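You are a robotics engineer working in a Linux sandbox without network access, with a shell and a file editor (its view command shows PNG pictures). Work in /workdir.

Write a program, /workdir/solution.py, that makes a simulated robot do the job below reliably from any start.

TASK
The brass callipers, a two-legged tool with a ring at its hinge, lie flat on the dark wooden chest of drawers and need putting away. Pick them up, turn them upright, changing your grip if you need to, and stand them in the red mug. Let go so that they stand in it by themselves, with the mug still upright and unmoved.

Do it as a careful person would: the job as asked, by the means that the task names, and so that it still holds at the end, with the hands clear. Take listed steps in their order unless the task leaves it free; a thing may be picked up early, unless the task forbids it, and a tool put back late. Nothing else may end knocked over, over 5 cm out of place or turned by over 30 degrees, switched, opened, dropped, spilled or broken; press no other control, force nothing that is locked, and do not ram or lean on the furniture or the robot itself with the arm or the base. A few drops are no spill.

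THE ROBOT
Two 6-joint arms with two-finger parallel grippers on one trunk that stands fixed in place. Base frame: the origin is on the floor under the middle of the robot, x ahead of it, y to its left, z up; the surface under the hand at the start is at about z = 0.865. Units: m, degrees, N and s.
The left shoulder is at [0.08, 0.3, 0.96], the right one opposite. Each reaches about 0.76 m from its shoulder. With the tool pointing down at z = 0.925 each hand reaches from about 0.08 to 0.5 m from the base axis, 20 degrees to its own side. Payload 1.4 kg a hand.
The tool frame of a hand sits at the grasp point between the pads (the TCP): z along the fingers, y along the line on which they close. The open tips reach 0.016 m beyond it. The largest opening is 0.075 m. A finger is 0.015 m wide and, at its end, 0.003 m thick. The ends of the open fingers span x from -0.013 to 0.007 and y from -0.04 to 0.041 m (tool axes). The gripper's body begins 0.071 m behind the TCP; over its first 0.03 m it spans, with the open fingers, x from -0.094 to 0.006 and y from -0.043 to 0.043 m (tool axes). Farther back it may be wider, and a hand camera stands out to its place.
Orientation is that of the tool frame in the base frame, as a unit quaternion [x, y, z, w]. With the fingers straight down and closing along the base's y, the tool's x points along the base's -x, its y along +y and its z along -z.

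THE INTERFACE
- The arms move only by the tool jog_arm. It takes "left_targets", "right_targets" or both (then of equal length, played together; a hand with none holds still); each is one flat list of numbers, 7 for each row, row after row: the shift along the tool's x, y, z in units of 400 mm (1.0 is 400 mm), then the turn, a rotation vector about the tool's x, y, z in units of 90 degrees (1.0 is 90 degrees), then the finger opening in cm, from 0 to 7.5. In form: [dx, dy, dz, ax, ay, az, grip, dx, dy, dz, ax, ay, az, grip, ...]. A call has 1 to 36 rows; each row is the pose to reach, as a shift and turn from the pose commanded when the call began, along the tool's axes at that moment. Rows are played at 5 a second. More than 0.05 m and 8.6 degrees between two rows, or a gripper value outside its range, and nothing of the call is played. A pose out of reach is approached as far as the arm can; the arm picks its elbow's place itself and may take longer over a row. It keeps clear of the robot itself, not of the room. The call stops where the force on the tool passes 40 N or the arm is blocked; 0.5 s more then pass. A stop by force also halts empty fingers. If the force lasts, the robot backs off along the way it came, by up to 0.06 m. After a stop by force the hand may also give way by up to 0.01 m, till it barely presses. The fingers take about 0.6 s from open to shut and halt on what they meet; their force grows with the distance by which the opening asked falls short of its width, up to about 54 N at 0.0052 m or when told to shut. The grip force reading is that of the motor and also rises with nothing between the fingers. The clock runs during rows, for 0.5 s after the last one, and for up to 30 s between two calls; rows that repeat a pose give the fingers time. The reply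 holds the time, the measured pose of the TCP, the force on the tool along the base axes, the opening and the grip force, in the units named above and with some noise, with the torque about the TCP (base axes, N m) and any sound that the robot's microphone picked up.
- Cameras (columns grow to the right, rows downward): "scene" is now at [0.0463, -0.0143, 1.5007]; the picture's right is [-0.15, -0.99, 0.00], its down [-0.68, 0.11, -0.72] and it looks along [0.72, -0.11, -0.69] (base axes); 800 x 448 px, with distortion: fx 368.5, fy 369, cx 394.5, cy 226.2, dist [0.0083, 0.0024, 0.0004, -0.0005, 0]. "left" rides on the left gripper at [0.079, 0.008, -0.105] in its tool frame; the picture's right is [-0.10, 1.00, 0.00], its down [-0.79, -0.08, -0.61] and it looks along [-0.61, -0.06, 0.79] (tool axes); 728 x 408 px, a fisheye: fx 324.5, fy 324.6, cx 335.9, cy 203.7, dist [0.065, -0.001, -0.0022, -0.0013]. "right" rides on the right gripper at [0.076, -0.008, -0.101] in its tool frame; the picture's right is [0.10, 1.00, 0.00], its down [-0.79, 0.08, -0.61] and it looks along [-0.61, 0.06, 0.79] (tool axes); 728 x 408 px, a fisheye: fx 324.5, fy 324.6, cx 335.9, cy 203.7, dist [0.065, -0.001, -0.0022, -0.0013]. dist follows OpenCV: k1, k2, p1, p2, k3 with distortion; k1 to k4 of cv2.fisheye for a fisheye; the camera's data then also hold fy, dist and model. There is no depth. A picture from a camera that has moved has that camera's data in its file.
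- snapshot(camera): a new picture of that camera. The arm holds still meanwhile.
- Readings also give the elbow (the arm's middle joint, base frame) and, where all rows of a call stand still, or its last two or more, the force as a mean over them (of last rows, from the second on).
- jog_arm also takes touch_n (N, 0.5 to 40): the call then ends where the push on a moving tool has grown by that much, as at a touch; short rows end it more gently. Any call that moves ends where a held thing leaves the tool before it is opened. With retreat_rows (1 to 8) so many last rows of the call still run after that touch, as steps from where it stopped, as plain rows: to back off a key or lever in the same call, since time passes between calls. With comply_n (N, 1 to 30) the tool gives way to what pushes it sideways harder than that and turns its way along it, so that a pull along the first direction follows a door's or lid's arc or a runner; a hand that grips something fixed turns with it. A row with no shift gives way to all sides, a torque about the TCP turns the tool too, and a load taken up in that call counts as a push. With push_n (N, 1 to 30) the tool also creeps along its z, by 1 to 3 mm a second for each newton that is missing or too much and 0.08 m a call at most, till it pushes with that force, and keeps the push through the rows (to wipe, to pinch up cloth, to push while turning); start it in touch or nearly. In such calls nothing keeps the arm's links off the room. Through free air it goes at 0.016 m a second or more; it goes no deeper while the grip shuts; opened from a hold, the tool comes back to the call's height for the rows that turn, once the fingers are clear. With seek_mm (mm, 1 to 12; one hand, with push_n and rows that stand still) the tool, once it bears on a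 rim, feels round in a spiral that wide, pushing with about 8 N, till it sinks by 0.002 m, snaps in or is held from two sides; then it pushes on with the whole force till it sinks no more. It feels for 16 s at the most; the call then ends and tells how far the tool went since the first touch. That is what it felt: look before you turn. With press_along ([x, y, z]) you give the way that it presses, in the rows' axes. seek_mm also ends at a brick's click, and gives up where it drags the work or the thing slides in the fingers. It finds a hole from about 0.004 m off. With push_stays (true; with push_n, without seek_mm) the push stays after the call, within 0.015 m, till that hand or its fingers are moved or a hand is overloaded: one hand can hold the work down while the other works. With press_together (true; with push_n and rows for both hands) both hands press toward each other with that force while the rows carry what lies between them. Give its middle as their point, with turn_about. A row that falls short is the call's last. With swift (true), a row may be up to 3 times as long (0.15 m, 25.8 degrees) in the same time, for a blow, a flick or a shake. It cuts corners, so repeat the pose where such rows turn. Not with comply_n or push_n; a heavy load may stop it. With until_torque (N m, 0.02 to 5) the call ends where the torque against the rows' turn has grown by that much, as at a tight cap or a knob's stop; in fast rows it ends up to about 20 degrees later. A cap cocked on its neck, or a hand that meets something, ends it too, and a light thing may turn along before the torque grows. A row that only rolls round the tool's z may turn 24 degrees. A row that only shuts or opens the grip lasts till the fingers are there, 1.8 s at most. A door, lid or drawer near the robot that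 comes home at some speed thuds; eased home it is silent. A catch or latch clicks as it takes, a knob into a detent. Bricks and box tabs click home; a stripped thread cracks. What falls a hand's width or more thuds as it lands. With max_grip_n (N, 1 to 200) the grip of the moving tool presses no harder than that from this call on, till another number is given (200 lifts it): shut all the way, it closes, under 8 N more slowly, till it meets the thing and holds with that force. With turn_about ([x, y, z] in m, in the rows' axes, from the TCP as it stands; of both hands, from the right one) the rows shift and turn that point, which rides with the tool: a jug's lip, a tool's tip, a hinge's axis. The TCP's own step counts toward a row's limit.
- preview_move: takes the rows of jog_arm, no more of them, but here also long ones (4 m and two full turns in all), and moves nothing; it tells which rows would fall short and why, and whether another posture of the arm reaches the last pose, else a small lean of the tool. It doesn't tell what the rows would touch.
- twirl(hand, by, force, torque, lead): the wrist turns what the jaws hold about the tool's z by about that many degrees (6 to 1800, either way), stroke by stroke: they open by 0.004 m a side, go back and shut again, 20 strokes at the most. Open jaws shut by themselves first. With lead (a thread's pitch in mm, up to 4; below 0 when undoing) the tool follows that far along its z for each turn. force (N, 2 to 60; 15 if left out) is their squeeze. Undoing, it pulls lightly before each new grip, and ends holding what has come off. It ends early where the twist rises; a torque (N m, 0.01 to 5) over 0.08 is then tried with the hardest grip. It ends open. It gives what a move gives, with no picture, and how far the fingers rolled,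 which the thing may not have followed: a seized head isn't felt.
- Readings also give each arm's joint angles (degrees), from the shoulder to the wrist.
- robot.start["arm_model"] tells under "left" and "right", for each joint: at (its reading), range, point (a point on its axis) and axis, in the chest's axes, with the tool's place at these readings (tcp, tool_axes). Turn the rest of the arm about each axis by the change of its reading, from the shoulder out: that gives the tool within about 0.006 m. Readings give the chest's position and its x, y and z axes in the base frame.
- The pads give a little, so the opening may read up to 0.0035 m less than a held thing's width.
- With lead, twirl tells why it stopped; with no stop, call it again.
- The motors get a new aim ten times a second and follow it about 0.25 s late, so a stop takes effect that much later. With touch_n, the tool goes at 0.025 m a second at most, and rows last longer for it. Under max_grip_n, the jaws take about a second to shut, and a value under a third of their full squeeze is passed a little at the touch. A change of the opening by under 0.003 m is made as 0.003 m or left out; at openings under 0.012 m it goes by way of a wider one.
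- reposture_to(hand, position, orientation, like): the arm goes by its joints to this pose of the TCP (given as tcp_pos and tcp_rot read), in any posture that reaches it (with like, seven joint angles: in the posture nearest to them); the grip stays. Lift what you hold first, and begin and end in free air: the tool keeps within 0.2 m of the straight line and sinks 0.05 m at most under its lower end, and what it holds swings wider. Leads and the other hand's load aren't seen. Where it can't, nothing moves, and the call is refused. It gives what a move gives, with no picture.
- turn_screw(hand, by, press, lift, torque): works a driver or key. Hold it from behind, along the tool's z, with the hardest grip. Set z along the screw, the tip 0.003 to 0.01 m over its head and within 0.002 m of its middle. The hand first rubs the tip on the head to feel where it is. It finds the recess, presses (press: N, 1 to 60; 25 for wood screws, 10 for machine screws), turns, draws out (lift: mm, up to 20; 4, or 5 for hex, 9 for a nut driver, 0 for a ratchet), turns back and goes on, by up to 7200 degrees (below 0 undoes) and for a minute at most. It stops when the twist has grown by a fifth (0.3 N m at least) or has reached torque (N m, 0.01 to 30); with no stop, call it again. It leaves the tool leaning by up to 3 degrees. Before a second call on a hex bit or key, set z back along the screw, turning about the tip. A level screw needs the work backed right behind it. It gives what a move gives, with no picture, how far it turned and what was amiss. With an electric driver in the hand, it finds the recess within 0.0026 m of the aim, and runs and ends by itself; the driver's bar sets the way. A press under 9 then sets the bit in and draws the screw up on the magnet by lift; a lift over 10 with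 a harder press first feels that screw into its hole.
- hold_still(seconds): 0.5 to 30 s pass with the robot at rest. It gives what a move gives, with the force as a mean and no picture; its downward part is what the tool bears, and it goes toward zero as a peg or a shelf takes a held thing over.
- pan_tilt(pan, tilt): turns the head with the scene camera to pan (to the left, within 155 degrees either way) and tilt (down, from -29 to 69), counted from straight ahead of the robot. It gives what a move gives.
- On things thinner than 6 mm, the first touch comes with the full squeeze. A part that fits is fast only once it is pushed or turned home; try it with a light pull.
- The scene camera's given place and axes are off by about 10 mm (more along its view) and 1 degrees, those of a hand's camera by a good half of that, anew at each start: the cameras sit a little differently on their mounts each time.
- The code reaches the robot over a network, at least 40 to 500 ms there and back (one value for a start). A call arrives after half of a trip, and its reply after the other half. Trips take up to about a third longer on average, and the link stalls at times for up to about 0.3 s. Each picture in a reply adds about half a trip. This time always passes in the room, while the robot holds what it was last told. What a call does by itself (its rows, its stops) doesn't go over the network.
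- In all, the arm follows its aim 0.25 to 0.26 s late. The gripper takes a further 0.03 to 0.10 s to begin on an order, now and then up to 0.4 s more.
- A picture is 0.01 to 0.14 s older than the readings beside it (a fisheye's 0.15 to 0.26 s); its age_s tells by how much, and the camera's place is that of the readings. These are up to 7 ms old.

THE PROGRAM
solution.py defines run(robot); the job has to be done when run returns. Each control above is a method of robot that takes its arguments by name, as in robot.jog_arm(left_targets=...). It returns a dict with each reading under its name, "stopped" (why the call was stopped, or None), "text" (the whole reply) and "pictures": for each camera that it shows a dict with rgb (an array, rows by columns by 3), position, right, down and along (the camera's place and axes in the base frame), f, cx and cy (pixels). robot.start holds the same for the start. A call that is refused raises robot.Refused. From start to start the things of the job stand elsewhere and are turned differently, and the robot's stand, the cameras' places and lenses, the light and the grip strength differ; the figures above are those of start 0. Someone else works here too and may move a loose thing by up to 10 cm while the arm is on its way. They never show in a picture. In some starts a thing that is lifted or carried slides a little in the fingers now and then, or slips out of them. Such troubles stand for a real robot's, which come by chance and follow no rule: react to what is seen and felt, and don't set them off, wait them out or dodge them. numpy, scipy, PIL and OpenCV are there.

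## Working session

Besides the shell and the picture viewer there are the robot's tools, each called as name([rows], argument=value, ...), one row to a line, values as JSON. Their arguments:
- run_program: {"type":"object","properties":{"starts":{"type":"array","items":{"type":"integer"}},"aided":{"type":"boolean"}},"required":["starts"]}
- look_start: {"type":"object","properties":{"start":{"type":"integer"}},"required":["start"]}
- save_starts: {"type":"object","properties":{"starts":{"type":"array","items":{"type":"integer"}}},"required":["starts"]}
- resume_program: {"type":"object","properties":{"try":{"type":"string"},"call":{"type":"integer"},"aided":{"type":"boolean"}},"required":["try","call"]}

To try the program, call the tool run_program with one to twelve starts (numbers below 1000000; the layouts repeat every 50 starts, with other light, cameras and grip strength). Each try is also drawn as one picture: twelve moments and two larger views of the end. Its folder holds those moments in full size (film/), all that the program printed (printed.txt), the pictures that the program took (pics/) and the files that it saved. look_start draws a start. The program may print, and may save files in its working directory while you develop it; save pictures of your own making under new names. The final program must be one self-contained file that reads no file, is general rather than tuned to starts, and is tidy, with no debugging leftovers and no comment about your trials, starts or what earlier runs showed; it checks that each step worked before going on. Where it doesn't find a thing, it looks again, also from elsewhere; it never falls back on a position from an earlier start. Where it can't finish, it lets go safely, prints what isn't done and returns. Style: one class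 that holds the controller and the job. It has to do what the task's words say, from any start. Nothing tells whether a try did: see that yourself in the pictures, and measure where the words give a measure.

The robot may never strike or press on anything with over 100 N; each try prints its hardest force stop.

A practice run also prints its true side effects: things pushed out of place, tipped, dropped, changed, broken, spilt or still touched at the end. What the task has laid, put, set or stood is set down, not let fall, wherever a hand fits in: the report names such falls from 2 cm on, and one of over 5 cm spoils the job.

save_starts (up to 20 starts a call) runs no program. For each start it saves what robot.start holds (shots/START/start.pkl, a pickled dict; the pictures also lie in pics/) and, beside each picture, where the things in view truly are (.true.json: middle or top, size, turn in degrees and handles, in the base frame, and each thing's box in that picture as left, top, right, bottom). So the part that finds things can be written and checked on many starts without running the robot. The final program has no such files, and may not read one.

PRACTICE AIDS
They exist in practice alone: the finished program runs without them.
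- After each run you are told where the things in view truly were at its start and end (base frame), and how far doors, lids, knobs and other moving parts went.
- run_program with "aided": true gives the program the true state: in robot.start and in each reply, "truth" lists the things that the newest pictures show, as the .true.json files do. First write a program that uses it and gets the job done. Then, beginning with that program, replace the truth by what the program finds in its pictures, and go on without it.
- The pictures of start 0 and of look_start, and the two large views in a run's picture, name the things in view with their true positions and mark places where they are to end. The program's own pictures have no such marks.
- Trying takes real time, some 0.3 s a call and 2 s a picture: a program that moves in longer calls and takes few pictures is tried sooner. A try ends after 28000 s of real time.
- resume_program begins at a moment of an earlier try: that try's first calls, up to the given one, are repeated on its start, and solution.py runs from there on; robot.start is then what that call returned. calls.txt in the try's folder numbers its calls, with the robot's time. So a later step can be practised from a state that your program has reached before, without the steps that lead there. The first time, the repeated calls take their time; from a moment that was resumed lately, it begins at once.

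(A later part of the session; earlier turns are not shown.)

View /workdir/dev/z.png

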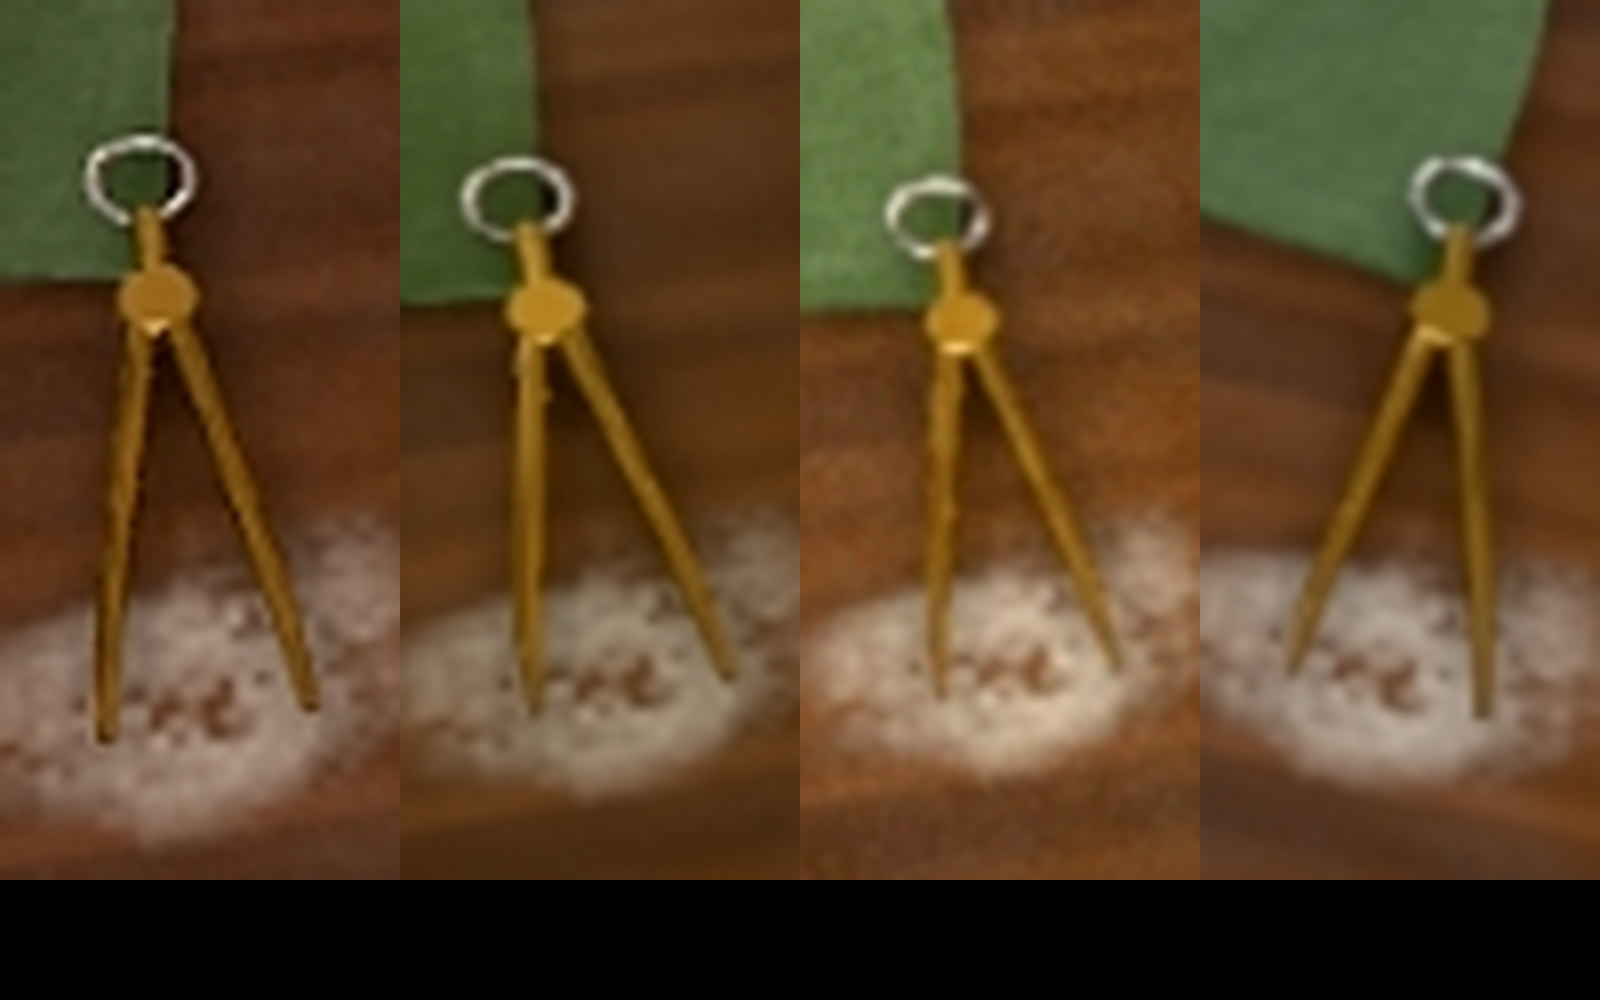

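View /workdir/dev/m2.png

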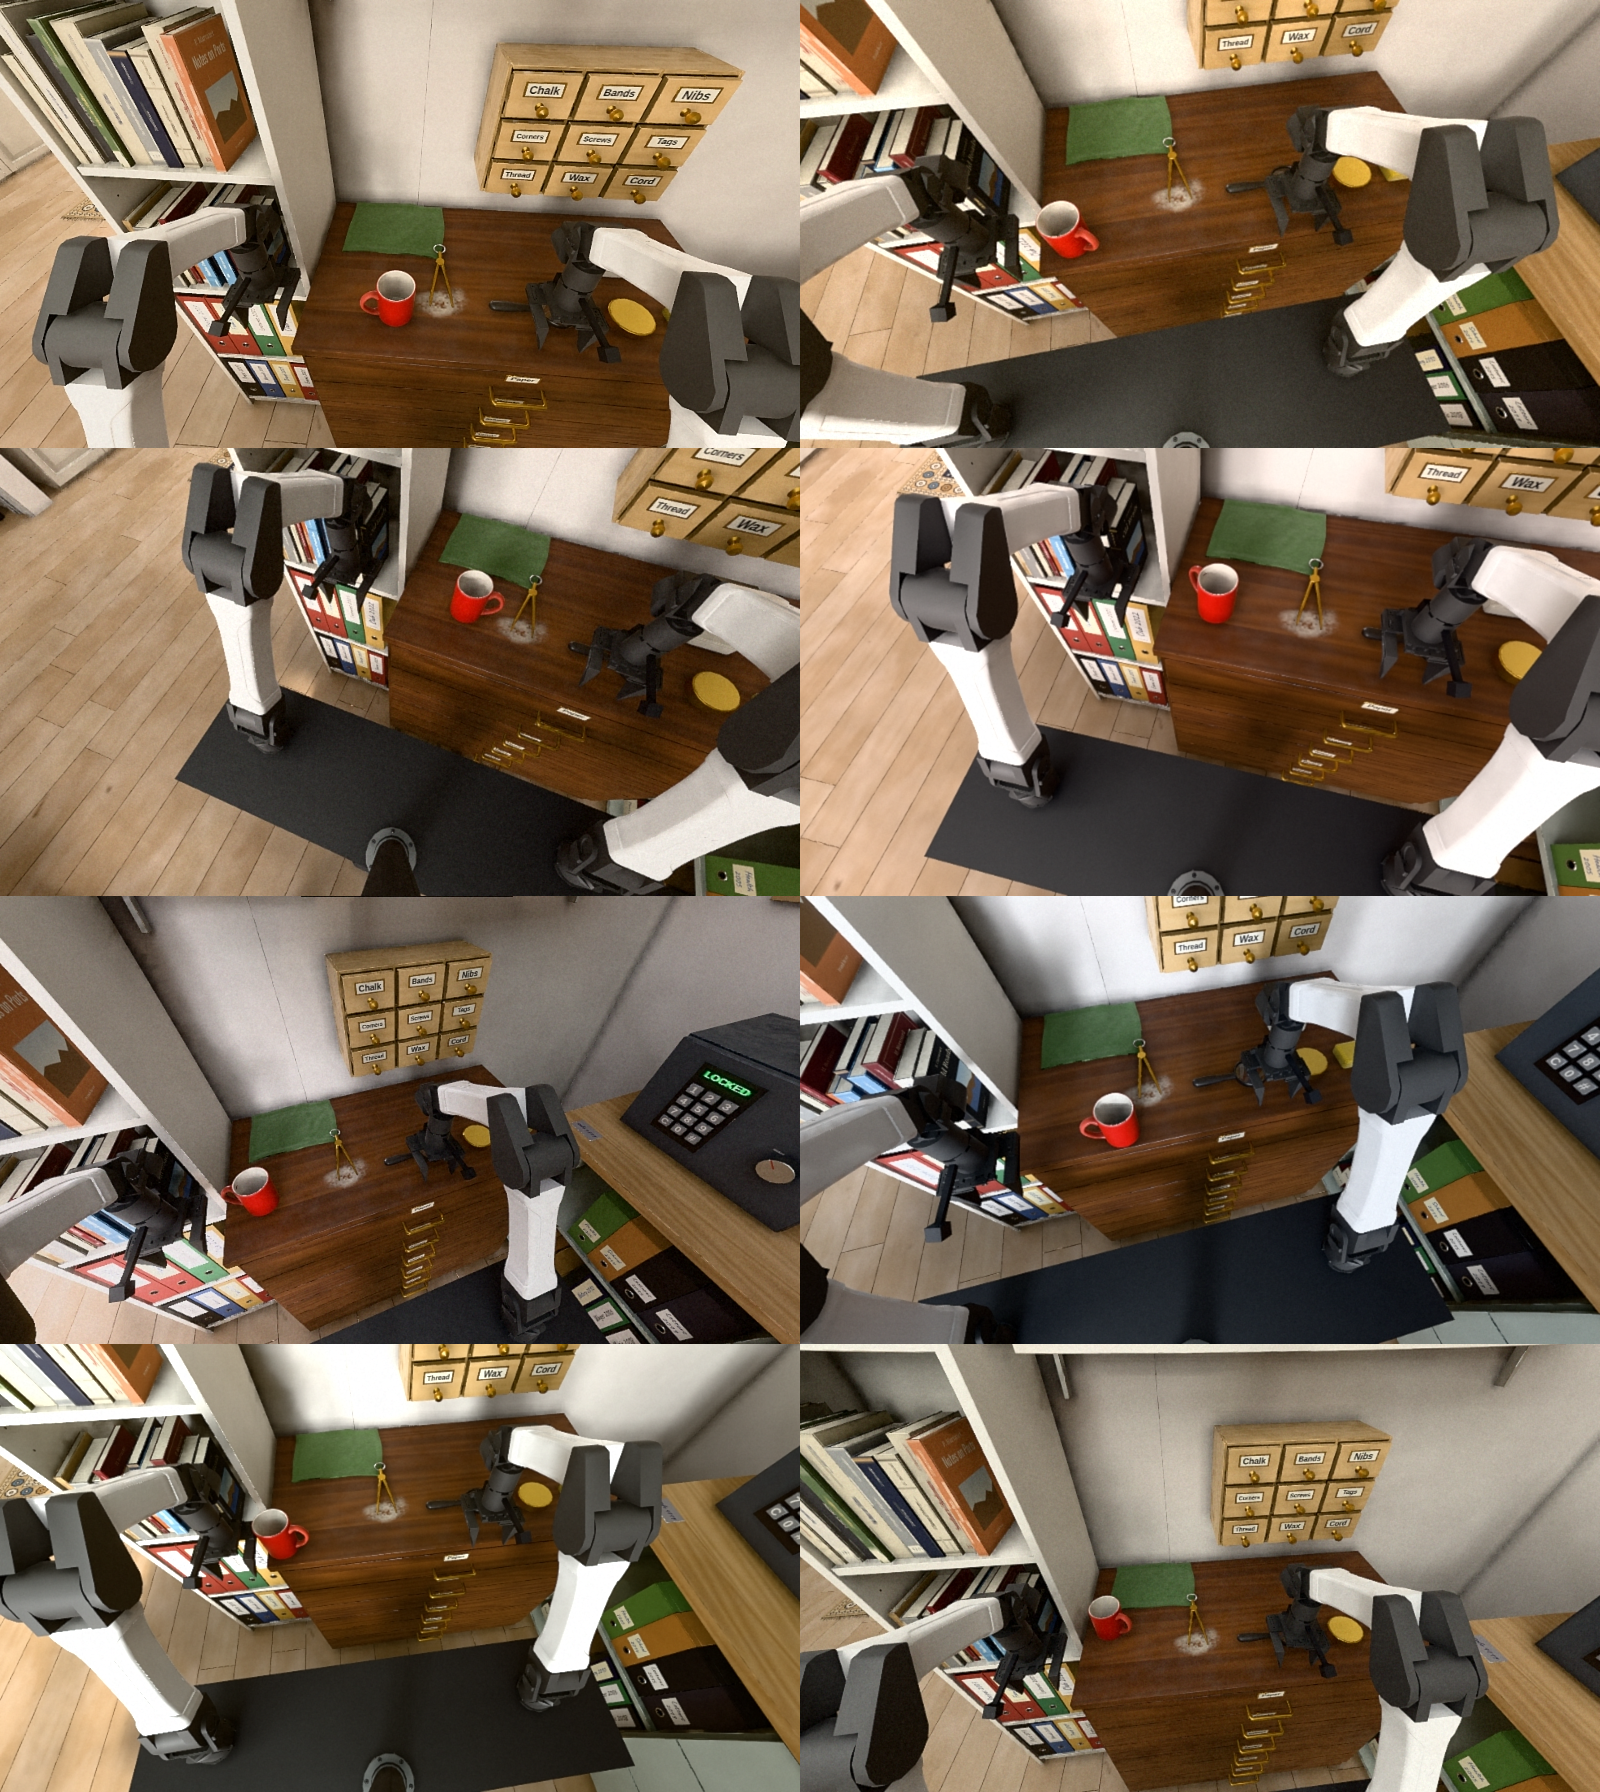

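```bash
cd /workdir; cat > dev/kin.py <<'E'
import numpy as np, pickle
from scipy.spatial.transform import Rotation as Rot
class Arm:
    def __init__(s,m,chest):
        s.at=np.array(m['at']); s.rng=np.array(m['range']); s.pt=np.array(m['point'])+chest
        s.ax=np.array(m['axis']); s.tcp=np.array(m['tcp'])+chest
        s.R=Rot.from_matrix(np.array(m['tool_axes']).T).as_matrix()
        s.idx=[i for i in range(7) if np.linalg.norm(s.ax[i])>0.5]
    def fk(s,q,full=False):
        R=np.eye(3); t=np.zeros(3); P=[];A=[]
        for i in s.idx:
            a=s.ax[i]/np.linalg.norm(s.ax[i])
            P.append(R@s.pt[i]+t); A.append(R@a)
            Ri=Rot.from_rotvec(a*np.radians(q[i]-s.at[i])).as_matrix()
            t=t+R@(s.pt[i]-Ri@s.pt[i]); R=R@Ri
        if full: return R@s.tcp+t,R@s.R,np.array(P),np.array(A)
        return R@s.tcp+t,R@s.R
    def ik(s,p,R,q0=None):
        q=(s.at if q0 is None else np.array(q0,float)).copy()
        for it in range(60):
            p1,R1,P,A=s.fk(q,True)
            e=np.r_[p-p1,0.2*Rot.from_matrix(R@R1.T).as_rotvec()]
            if np.linalg.norm(e)<1e-4: break
            J=np.vstack([np.cross(A,p1-P).T,0.2*A.T])
            d=J.T@np.linalg.solve(J@J.T+1e-4*np.eye(6),e)
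            d*=min(1,0.4/np.abs(d).max())
            q[s.idx]+=np.degrees(d); q=np.clip(q,s.rng[:,0],s.rng[:,1])
        return q,np.linalg.norm(e)
def load(n):
    st=pickle.load(open(f'/workdir/shots/{n}/start.pkl','rb'))
    return st,{h:Arm(st['arm_model'][h],np.array(st['chest position'])) for h in('left','right')}
E
cat > dev/t1.py <<'E'
from kin import *
st,arms=load(0); a=arms['right']
st4,_=load(4)
print(a.fk(st4['right_joint angles']),st4['right_tcp_pos'],st4['right_joint angles'])
print(st4['arm_model']['right'])
R0=np.diag([-1.,1,-1])
for p in [(0.568,-0.02),(0.618,-0.12),(0.618,-0.02),(0.668,-0.02),(0.668,-0.12),(0.55,-0.02),(0.6,-0.02)]:
    for th in range(0,70,5):
        R=Rot.from_euler('y',-th,degrees=True).as_matrix()@R0
        tip=np.array([*p,0.867]); tcp=tip-R[:,2]*0.014
        q,e=a.ik(tcp,R)
        if e<1e-3: print(p,th,q.round(0)); break
E
cd dev; python3 t1.py; cd ..; python3 -c "
from PIL import Image
W=Image.new('RGB',(1600,800))
W.paste(Image.open('shots/0/pics/000_scene.png').crop((470,210,660,400)).resize((800,800),Image.LANCZOS),(0,0))
W.paste(Image.open('shots/7/pics/000_scene.png').crop((270,130,440,300)).resize((800,800),Image.LANCZOS),(800,0))
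W.save('dev/z.png')
"
```

```text
(array([ 0.39778874, -0.29986296,  0.88526899]), array([[-0.99995607, -0.00867207,  0.00355697],
       [-0.00869093,  0.99994806, -0.00532323],
       [-0.00351062, -0.00535391, -0.99997951]])) [0.3979, -0.2997, 0.8856] [0.2, 26.7, 0.0, 93.2, 59.9, 90.3, -0.3]
{'at': [0.25, 26.65, 0.0, 93.19, 59.88, 90.3, -0.35], 'range': [[-148.0, 173.0], [-88.0, 118.0], [0.0, 0.0], [2.0, 175.0], [-88.0, 88.0], [2.0, 178.0], [-118.0, 118.0]], 'point': [[0.06, -0.3, -0.0409], [0.08, -0.2999, 0.0], [0.08, -0.2999, 0.0], [0.1984, -0.2994, 0.2359], [0.4408, -0.2983, 0.1661], [0.4807, -0.2982, 0.0923], [0.4413, -0.2985, 0.0568]], 'axis': [[0.0, 0.0, 1.0], [-0.0043, 1.0, 0.0], [0.0, 0.0, 0.0], [-0.0043, 1.0, 0.0], [-0.0043, 1.0, 0.0], [-1.0, -0.0043, -0.0049], [0.0049, -0.0052, -1.0]], 'slides': [False, False, False, False, False, False, False], 'tcp': [0.398, -0.2997, -0.0744], 'tool_axes': [[-0.9999, -0.0104, -0.0049], [-0.0104, 0.9999, -0.0053], [0.0049, -0.0052, -1.0]]}
(0.568, -0.02) 30 [ 32.  61.   0.  37.  55. 105.  28.]
(0.618, -0.12) 30 [ 20.  61.   0.  38.  52. 100.  17.]
(0.618, -0.02) 40 [ 30.  64.   0.  36.  44. 109.  24.]
(0.668, -0.02) 50 [ 29.  69.   0.  32.  33. 112.  20.]
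(0.668, -0.12) 40 [ 19.  64.   0.  36.  42. 102.  15.]
(0.55, -0.02) 25 [ 32.  64.   0.  31.  64. 103.  29.]
(0.6, -0.02) 35 [ 31.  66.   0.  29.  53. 107.  26.]
```

View /workdir/dev/z.png

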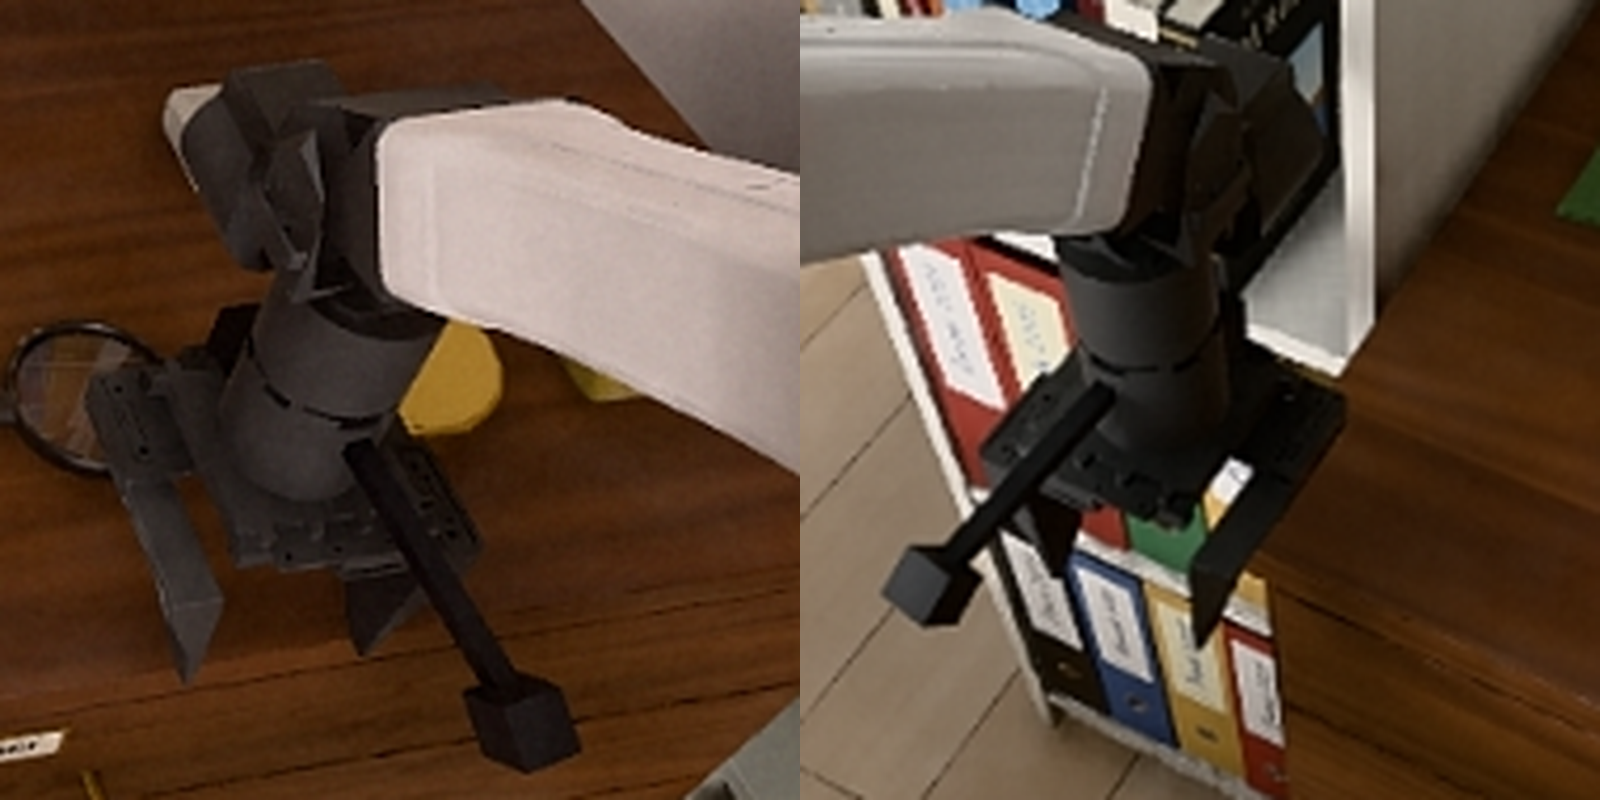

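```bash
cd /workdir; cat > dev/lib.py <<'E'
import numpy as np, pickle, cv2, time
from scipy.spatial.transform import Rotation as Rot
DOWN=np.diag([-1.,1,-1])
def rot(ax,deg): return Rot.from_euler(ax,deg,degrees=True).as_matrix()
def orient(yaw,tilt): return rot('z',yaw)@rot('y',-tilt)@DOWN
class Ctl:
    def __init__(s,robot):
        s.r=robot; s.last=robot.start; s.grip={'left':7.5,'right':7.5}; s.log=[]
    def pose(s,h='right'):
        return np.array(s.last[h+'_tcp_pos']),Rot.from_quat(s.last[h+'_tcp_rot']).as_matrix()
    def rec(s,tag,r):
        s.last=r; s.log.append((tag,r)); return r
    def move(s,p,R,h='right',grip=None,step=0.03,turn=7,hold=0,**kw):
        p0,R0=s.pose(h)
        if grip is not None: s.grip[h]=grip
        d=R0.T@(np.array(p)-p0); w=Rot.from_matrix(R0.T@R).as_rotvec(degrees=True)
        n=int(max(1,np.ceil(np.linalg.norm(d)/step),np.ceil(np.linalg.norm(w)/turn)))
        rows=[]
        for i in list(range(1,n+1))+[n]*hold: rows+=[*(d*i/n/0.4),*(w*i/n/90),s.grip[h]]
        r=s.rec('move',s.r.jog_arm(**{h+'_targets':[float(x) for x in rows]},**kw))
        p1,R1=s.pose(h)
        print('move',h,np.round(p,4),'err',np.round((p1-p)*1000,1),np.round(Rot.from_matrix(R1@R.T).as_rotvec(degrees=True),1),'F',r[h+'_wrist_force'],'gap',r[h+'_finger_gap'],r['stopped'],'t',r['time'])
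        return r
    def snap(s,c,tag=''):
        r=s.r.snapshot(camera=c); s.log.append((tag,r)); return r
    def dump(s,name='log.pkl'):
        pickle.dump(s.log,open(name,'wb'))
E
cat > dev/e1.py <<'E'
def run(robot):
    c=Ctl(robot)
    print(list(robot.start.keys()))
    p,R=c.pose()
    r=c.move(p+[0,0,0.12],R); print(r['text']); print(r.keys()); print(r['pictures'].keys())
    c.move([0.47,-0.06,1.0],orient(0,15))
    c.move([0.47,-0.06,1.0],orient(0,15))
    r=c.snap('right'); print(r['text']); print(r.keys())
    c.move([0.44,-0.02,0.92],orient(0,15))
    c.move([0.44,-0.02,0.92],orient(0,15))
    c.snap('right')
    c.move([0.54,-0.02,0.92],orient(0,30))
    c.move([0.54,-0.02,0.92],orient(0,30))
    c.snap('right')
    c.snap('scene')
    c.move([0.44,-0.1,1.0],orient(0,15))
    r=c.r.pan_tilt(pan=0,tilt=15); print(r['text']); print(r['pictures'].keys())
    c.snap('scene')
    c.dump()
E
cat dev/lib.py dev/e1.py > solution.py
```

```text
(no output)
```

run_program(starts=[0], aided=true)

```text
start 0: the program ran to its end; ended at 15 s after 14 calls; force stops 0; side effects: none; picture: runs/003_start0/film.png
truly, at the start (base frame, m): brass map callipers middle [0.523, -0.02, 0.872], turned -90.0 degrees; red mug top [0.493, 0.105, 0.872], turned -166.0 degrees; magnifying glass middle [0.44, -0.22, 0.874], turned -90.0 degrees; wax tin middle [0.43, -0.42, 0.876], turned -90.0 degrees; plan chest paper drawer middle [0.478, -0.19, 0.754], slid to 0.0 (shut 0.0, open 0.344); mug middle [0.476, 0.101, 0.912], turned -166.0 degrees; book middle [0.552, 0.403, 0.9], turned -90.0 degrees; duster middle [0.43, -0.55, 0.88]; book middle [0.556, 0.432, 0.901], turned -90.0 degrees; polishing pad middle [0.58, -0.42, 0.88]; book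 middle [0.58, 0.463, 0.918], turned -90.0 degrees; book middle [0.562, 0.493, 0.911], turned -90.0 degrees; plan chest prints drawer middle [0.478, -0.19, 0.632], slid to 0.0 (shut 0.0, open 0.344); book middle [0.557, 0.547, 0.893], turned -90.0 degrees; book middle [0.585, 0.519, 0.914], turned -90.0 degrees; book middle [0.56, 0.573, 0.891], turned -90.0 degrees
truly, at the end (base frame, m): brass map callipers middle [0.523, -0.02, 0.872], turned -90.0 degrees; red mug top [0.493, 0.105, 0.872], turned -166.0 degrees; magnifying glass middle [0.44, -0.22, 0.874], turned -90.0 degrees; mug middle [0.476, 0.101, 0.912], turned -166.0 degrees; plan chest paper drawer middle [0.478, -0.19, 0.754], slid to 0.0 (shut 0.0, open 0.344); thread drawer middle [0.676, -0.169, 1.071], slid to 0.0 (shut 0.0, open 0.104); book middle [0.552, 0.403, 0.9], turned -90.0 degrees; book middle [0.556, 0.432, 0.901], turned -90.0 degrees; corners drawer middle [0.676, -0.169, 1.162], slid to -0.0 (shut 0.0, open 0.104); corners packet middle [0.7, -0.169, 1.158], turned -90.0 degrees; wax drawer middle [0.676, -0.3, 1.071], slid to -0.0 (shut 0.0, open 0.104); book middle [0.58, 0.463, 0.918], turned -90.0 degrees; book middle [0.562, 0.493, 0.911], turned -90.0 degrees; pressing felt middle [0.681, 0.098, 0.868], its own corners [[0.578, 0.232, 0.868], [0.574, -0.025, 0.867], [0.776, -0.032, 0.868], [0.781, 0.224, 0.868]], 100% lying open; wax packet middle [0.7, -0.3, 1.067], turned -91.0 degrees; wax tin middle [0.43, -0.42, 0.876], turned -90.0 degrees
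truly, parts that move: plan chest paper drawer slides from 0 (shut) to 344 (open) mm: 0 at the start, 0 to 0 on the way, 0 at the end; plan chest prints drawer slides from 0 (shut) to 344 (open) mm: 0 at the start, 0 to 0 on the way, 0 at the end; wax drawer slides from 0 (shut) to 104 (open) mm: -0 at the start, -0 to -0 on the way, -0 at the end; thread drawer slides from 0 (shut) to 104 (open) mm: 0 at the start, 0 to 0 on the way, 0 at the end; corners drawer slides from 0 (shut) to 104 (open) mm: -0 at the start, -0 to -0 on the way, -0 at the end; chalk drawer slides from 0 (shut) to 104 (open) mm: -0 at the start, -0 to -0 on the way, -0 at the end; screws drawer slides from 0 (shut) to 104 (open) mm: 0 at the start, 0 to 0 on the way, 0 at the end
 [0.001, 1.0, -0.003, -0.003]
right_wrist_force: [-1.6, 0.1, -2.7]
right_moment: [0.02, -0.06, 0.0]
right_finger_gap: 0.0749
right_grip_force: 0.1
right_joint angles: [-0.4, 4.3, 0.0, 95.4, 80.6, 90.4, -0.3]
right_elbow: [0.0998, -0.3, 1.2231]
right joints allow a turn about the tool's z of: [120.0, -120.0]
chest position: [-0.0, 0.0001, 0.96]
chest axes: [[1.0, 0.0, 0.0], [0.0, 1.0, 0.0], [0.0, 0.0, 1.0]]
head pan, tilt: [-8.8, 43.6]
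dict_keys(['stopped', 'text', 'time', 'left_tcp_pos', 'left_tcp_rot', 'left_wrist_force', 'left_moment', 'left_finger_gap', 'left_grip_force', 'left_joint angles', 'left_elbow', 'right_tcp_pos', 'right_tcp_rot', 'right_wrist_force', 'right_moment', 'right_finger_gap', 'right_grip_force', 'right_joint angles', 'right_elbow', "right joints allow a turn about the tool's z of", 'chest position', 'chest axes', 'head pan, tilt', 'truth', 'pictures'])
dict_keys([])
move right [ 0.47 -0.06  1.  ] err [-11.6 -16.7   6. ] [0.6 0.2 0.4] F [-4.6, -4.0, -3.3] gap 0.0749 None t 4.2
move right [ 0.47 -0.06  1.  ] err [-10.  -13.4   4. ] [ 0.4 -0.4  0.2] F [-3.6, -3.2, -2.8] gap 0.0749 None t 5.1
taken
dict_keys(['stopped', 'text', 'taken', 'truth', 'pictures'])
move right [ 0.44 -0.02  0.92] err [ 1.  -0.3 -2.7] [-0.1  0.3  0.1] F [3.8, 1.5, 2.1] gap 0.0749 None t 7.0
move right [ 0.44 -0.02  0.92] err [-0.2 -0.1 -3.6] [-0.1  0.4 -0.1] F [8.3, 6.4, 2.3] gap 0.0749 None t 8.0
move right [ 0.54 -0.02  0.92] err [-4.4  2.7  6.3] [ 0.3 -0.   0.2] F [-11.7, -7.7, -3.7] gap 0.0749 None t 9.8
move right [ 0.54 -0.02  0.92] err [2.5 0.9 4. ] [ 0.4 -1.  -0.2] F [0.9, 1.4, 2.1] gap 0.0749 None t 10.7
move right [ 0.44 -0.1   1.  ] err [ 1.6 -0.3 -8.2] [-1.3  0.9 -0.1] F [-6.0, -2.8, -4.3] gap 0.0749 None t 13.4
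time: 14.9
left_tcp_pos: [0.3058, 0.2979, 0.8846]
left_tcp_rot: [0.005, 1.0, -0.003, 0.001]
left_wrist_force: [-0.3, -0.4, -0.7]
left_moment: [-0.03, -0.04, 0.02]
left_finger_gap: 0.0749
left_grip_force: 0.1
left_joint angles: [0.3, 7.9, 0.0, 118.4, 53.6, 89.7, -0.3]
left_elbow: [0.1159, 0.2999, 1.2221]
right_tcp_pos: [0.4416, -0.1004, 0.992]
right_tcp_rot: [-0.001, 0.992, -0.012, 0.124]
right_wrist_force: [-1.1, -0.5, -1.9]
right_moment: [0.01, -0.06, -0.07]
right_finger_gap: 0.0749
right_grip_force: 0.1
right_joint angles: [28.0, 35.8, 0.0, 53.8, 78.5, 97.7, 27.0]
right_elbow: [0.214, -0.218, 1.1738]
chest position: [-0.0, 0.0001, 0.96]
chest axes: [[1.0, 0.0, 0.0], [0.0, 1.0, 0.0], [0.0, 0.0, 1.0]]
head pan, tilt: [0.0, 15.1]
dict_keys([])
```

```bash
cd /workdir; ls -R runs/003_start0 | head -60; cat runs/003_start0/calls.txt | cut -c1-200; head -8 runs/003_start0/printed.txt; python3 -c "
from PIL import Image
import glob
fs=sorted(glob.glob('runs/003_start0/pics/*.png'));print(fs)
fs=[f for f in fs if '000_' not in f]
W=Image.new('RGB',(1600,448*3))
for i,f in enumerate(fs): W.paste(Image.open(f),(i%2*800,i//2*448))
W.save('dev/z.png')
"
```

```text
runs/003_start0:
calls.txt
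film
film.png
log.pkl
pics
printed.txt
solution.py

runs/003_start0/film:
00_0s.png
01_0s.png
02_5s.png
03_5s.png
04_11s.png
05_11s.png
06_11s.png
07_11s.png
08_15s.png
09_15s.png
10_15s.png
11_15s.png

runs/003_start0/pics:
000_left.json
000_left.png
000_right.json
000_right.png
000_scene.json
000_scene.png
005_right.json
005_right.png
008_right.json
008_right.png
012_right.json
012_right.png
013_scene.json
013_scene.png
016_scene.json
016_scene.png
1 1.5 s jog_arm
2 4.2 s jog_arm
3 5.1 s jog_arm
4 5.3 s snapshot
5 7.0 s jog_arm
6 8.0 s jog_arm
7 8.2 s snapshot
8 9.8 s jog_arm
9 10.7 s jog_arm
10 10.9 s snapshot
11 11.3 s snapshot
12 13.4 s jog_arm
13 14.9 s pan_tilt
14 15.1 s snapshot
['stopped', 'text', 'time', 'left_tcp_pos', 'left_tcp_rot', 'left_wrist_force', 'left_moment', 'left_finger_gap', 'left_grip_force', 'left_joint angles', 'left_elbow', 'right_tcp_pos', 'right_tcp_rot', 'right_wrist_force', 'right_moment', 'right_finger_gap', 'right_grip_force', 'right_joint angles', 'right_elbow', 'chest position', 'chest axes', 'head pan, tilt', 'truth', 'pictures', 'arm_model']
move right [ 0.3066 -0.3027  1.0043] err [-0.5 -0.6 -3.5] [ 0.   0.6 -0.1] F [-1.6, 0.1, -2.7] gap 0.0749 None t 1.5
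time: 1.5
left_tcp_pos: [0.3058, 0.2978, 0.8846]
left_tcp_rot: [0.005, 1.0, -0.003, 0.001]
left_wrist_force: [0.1, 0.3, 0.5]
left_moment: [0.02, 0.0, -0.01]
left_finger_gap: 0.0749
['runs/003_start0/pics/000_left.png', 'runs/003_start0/pics/000_right.png', 'runs/003_start0/pics/000_scene.png', 'runs/003_start0/pics/005_right.png', 'runs/003_start0/pics/008_right.png', 'runs/003_start0/pics/012_right.png', 'runs/003_start0/pics/013_scene.png', 'runs/003_start0/pics/016_scene.png']
```

View /workdir/dev/z.png

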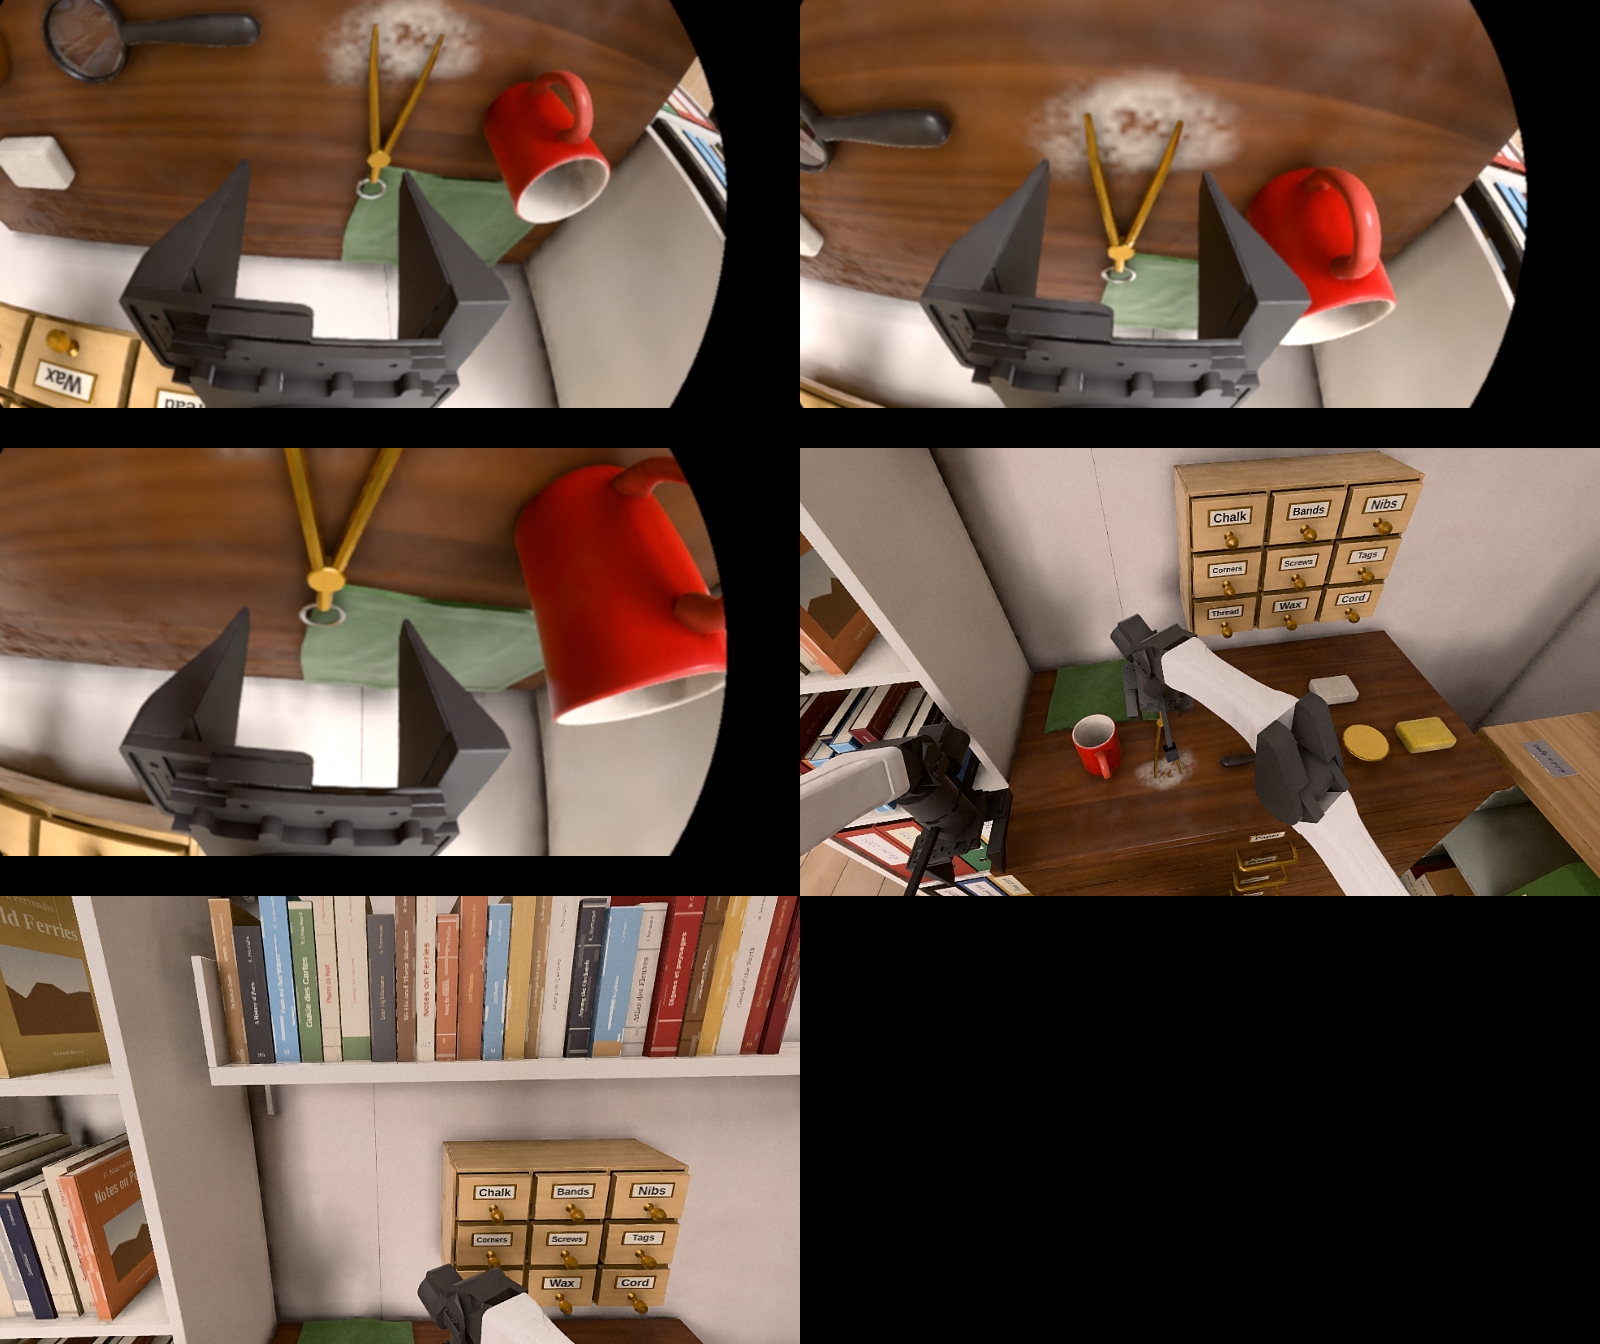

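```bash
cd /workdir; cat > dev/cam.py <<'E'
import numpy as np, cv2
class Cam:
    def __init__(s,p):
        s.rgb=p['rgb']; s.pos=np.array(p['position'],float)
        M=np.array([p['right'],p['down'],p['along']],float).T
        u,_,vt=np.linalg.svd(M); s.R=u@vt
        s.f=np.array([p['f'],p.get('fy',p['f'])]); s.c=np.array([p['cx'],p['cy']]); s.k=np.array(p.get('dist',[0]*5),float); s.fish=p.get('model')=='fisheye'
    def proj(s,P):
        Q=(np.asarray(P,float)-s.pos)@s.R
        x,y,z=Q[...,0],Q[...,1],Q[...,2]; k=s.k
        if s.fish:
            r=np.hypot(x,y)+1e-12; t=np.arctan2(r,z); t2=t*t
            g=t*(1+t2*(k[0]+t2*(k[1]+t2*(k[2]+t2*k[3]))))/r
            uv=np.stack([x*g,y*g],-1)
        else:
            x=x/z;y=y/z; r2=x*x+y*y; g=1+r2*(k[0]+r2*(k[1]+r2*k[4]))
            uv=np.stack([x*g+2*k[2]*x*y+k[3]*(r2+2*x*x),y*g+k[2]*(r2+2*y*y)+2*k[3]*x*y],-1)
        return uv*s.f+s.c
    def ray(s,uv):
        uv=np.asarray(uv,float); sh=uv.shape[:-1]
        K=np.array([[s.f[0],0,s.c[0]],[0,s.f[1],s.c[1]],[0,0,1]])
        n=(cv2.fisheye.undistortPoints if s.fish else cv2.undistortPoints)(uv.reshape(-1,1,2),K,s.k).reshape(-1,2)
        d=np.c_[n,np.ones(len(n))]@s.R.T
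        return (d/np.linalg.norm(d,axis=1,keepdims=True)).reshape(*sh,3)
    def onz(s,uv,z):
        d=s.ray(uv); return s.pos+d*((z-s.pos[2])/d[...,2])[...,None]
    def top(s,x0,x1,y0,y1,z,res):
        X,Y=np.meshgrid(np.arange(x1,x0,-res),np.arange(y1,y0,-res),indexing='ij')
        uv=s.proj(np.stack([X,Y,np.full_like(X,z)],-1)).astype(np.float32)
        return cv2.remap(s.rgb,uv[...,0],uv[...,1],cv2.INTER_CUBIC)
E
cat > dev/t2.py <<'E'
from cam import *
import pickle
from PIL import Image
log=pickle.load(open('../runs/003_start0/log.pkl','rb'))
st=pickle.load(open('../shots/0/start.pkl','rb'))
pics=[st['pictures']['scene']]+[r['pictures']['right'] for t,r in log if 'right' in r['pictures']]
ims=[]
for p in pics:
    c=Cam(p); im=c.top(0.40,0.65,-0.07,0.03,0.872,0.00025).copy()
    for k in range(0,1000,40): im[k,::4]=255
    for k in range(0,400,40): im[::4,k]=255
    ims.append(im)
Image.fromarray(np.hstack(ims)).save('z.png')
r=[r for t,r in log if 'scene' in r['pictures']][0]
c=Cam(r['pictures']['scene']); im=c.top(0.2,0.9,-0.8,0.5,0.865,0.001).copy()
for k in range(0,700,100): im[k,::4]=255
for k in range(0,1300,100): im[::4,k]=255
Image.fromarray(im).save('z2.png')
E
cd dev; python3 t2.py
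```

```text
(no output)
```

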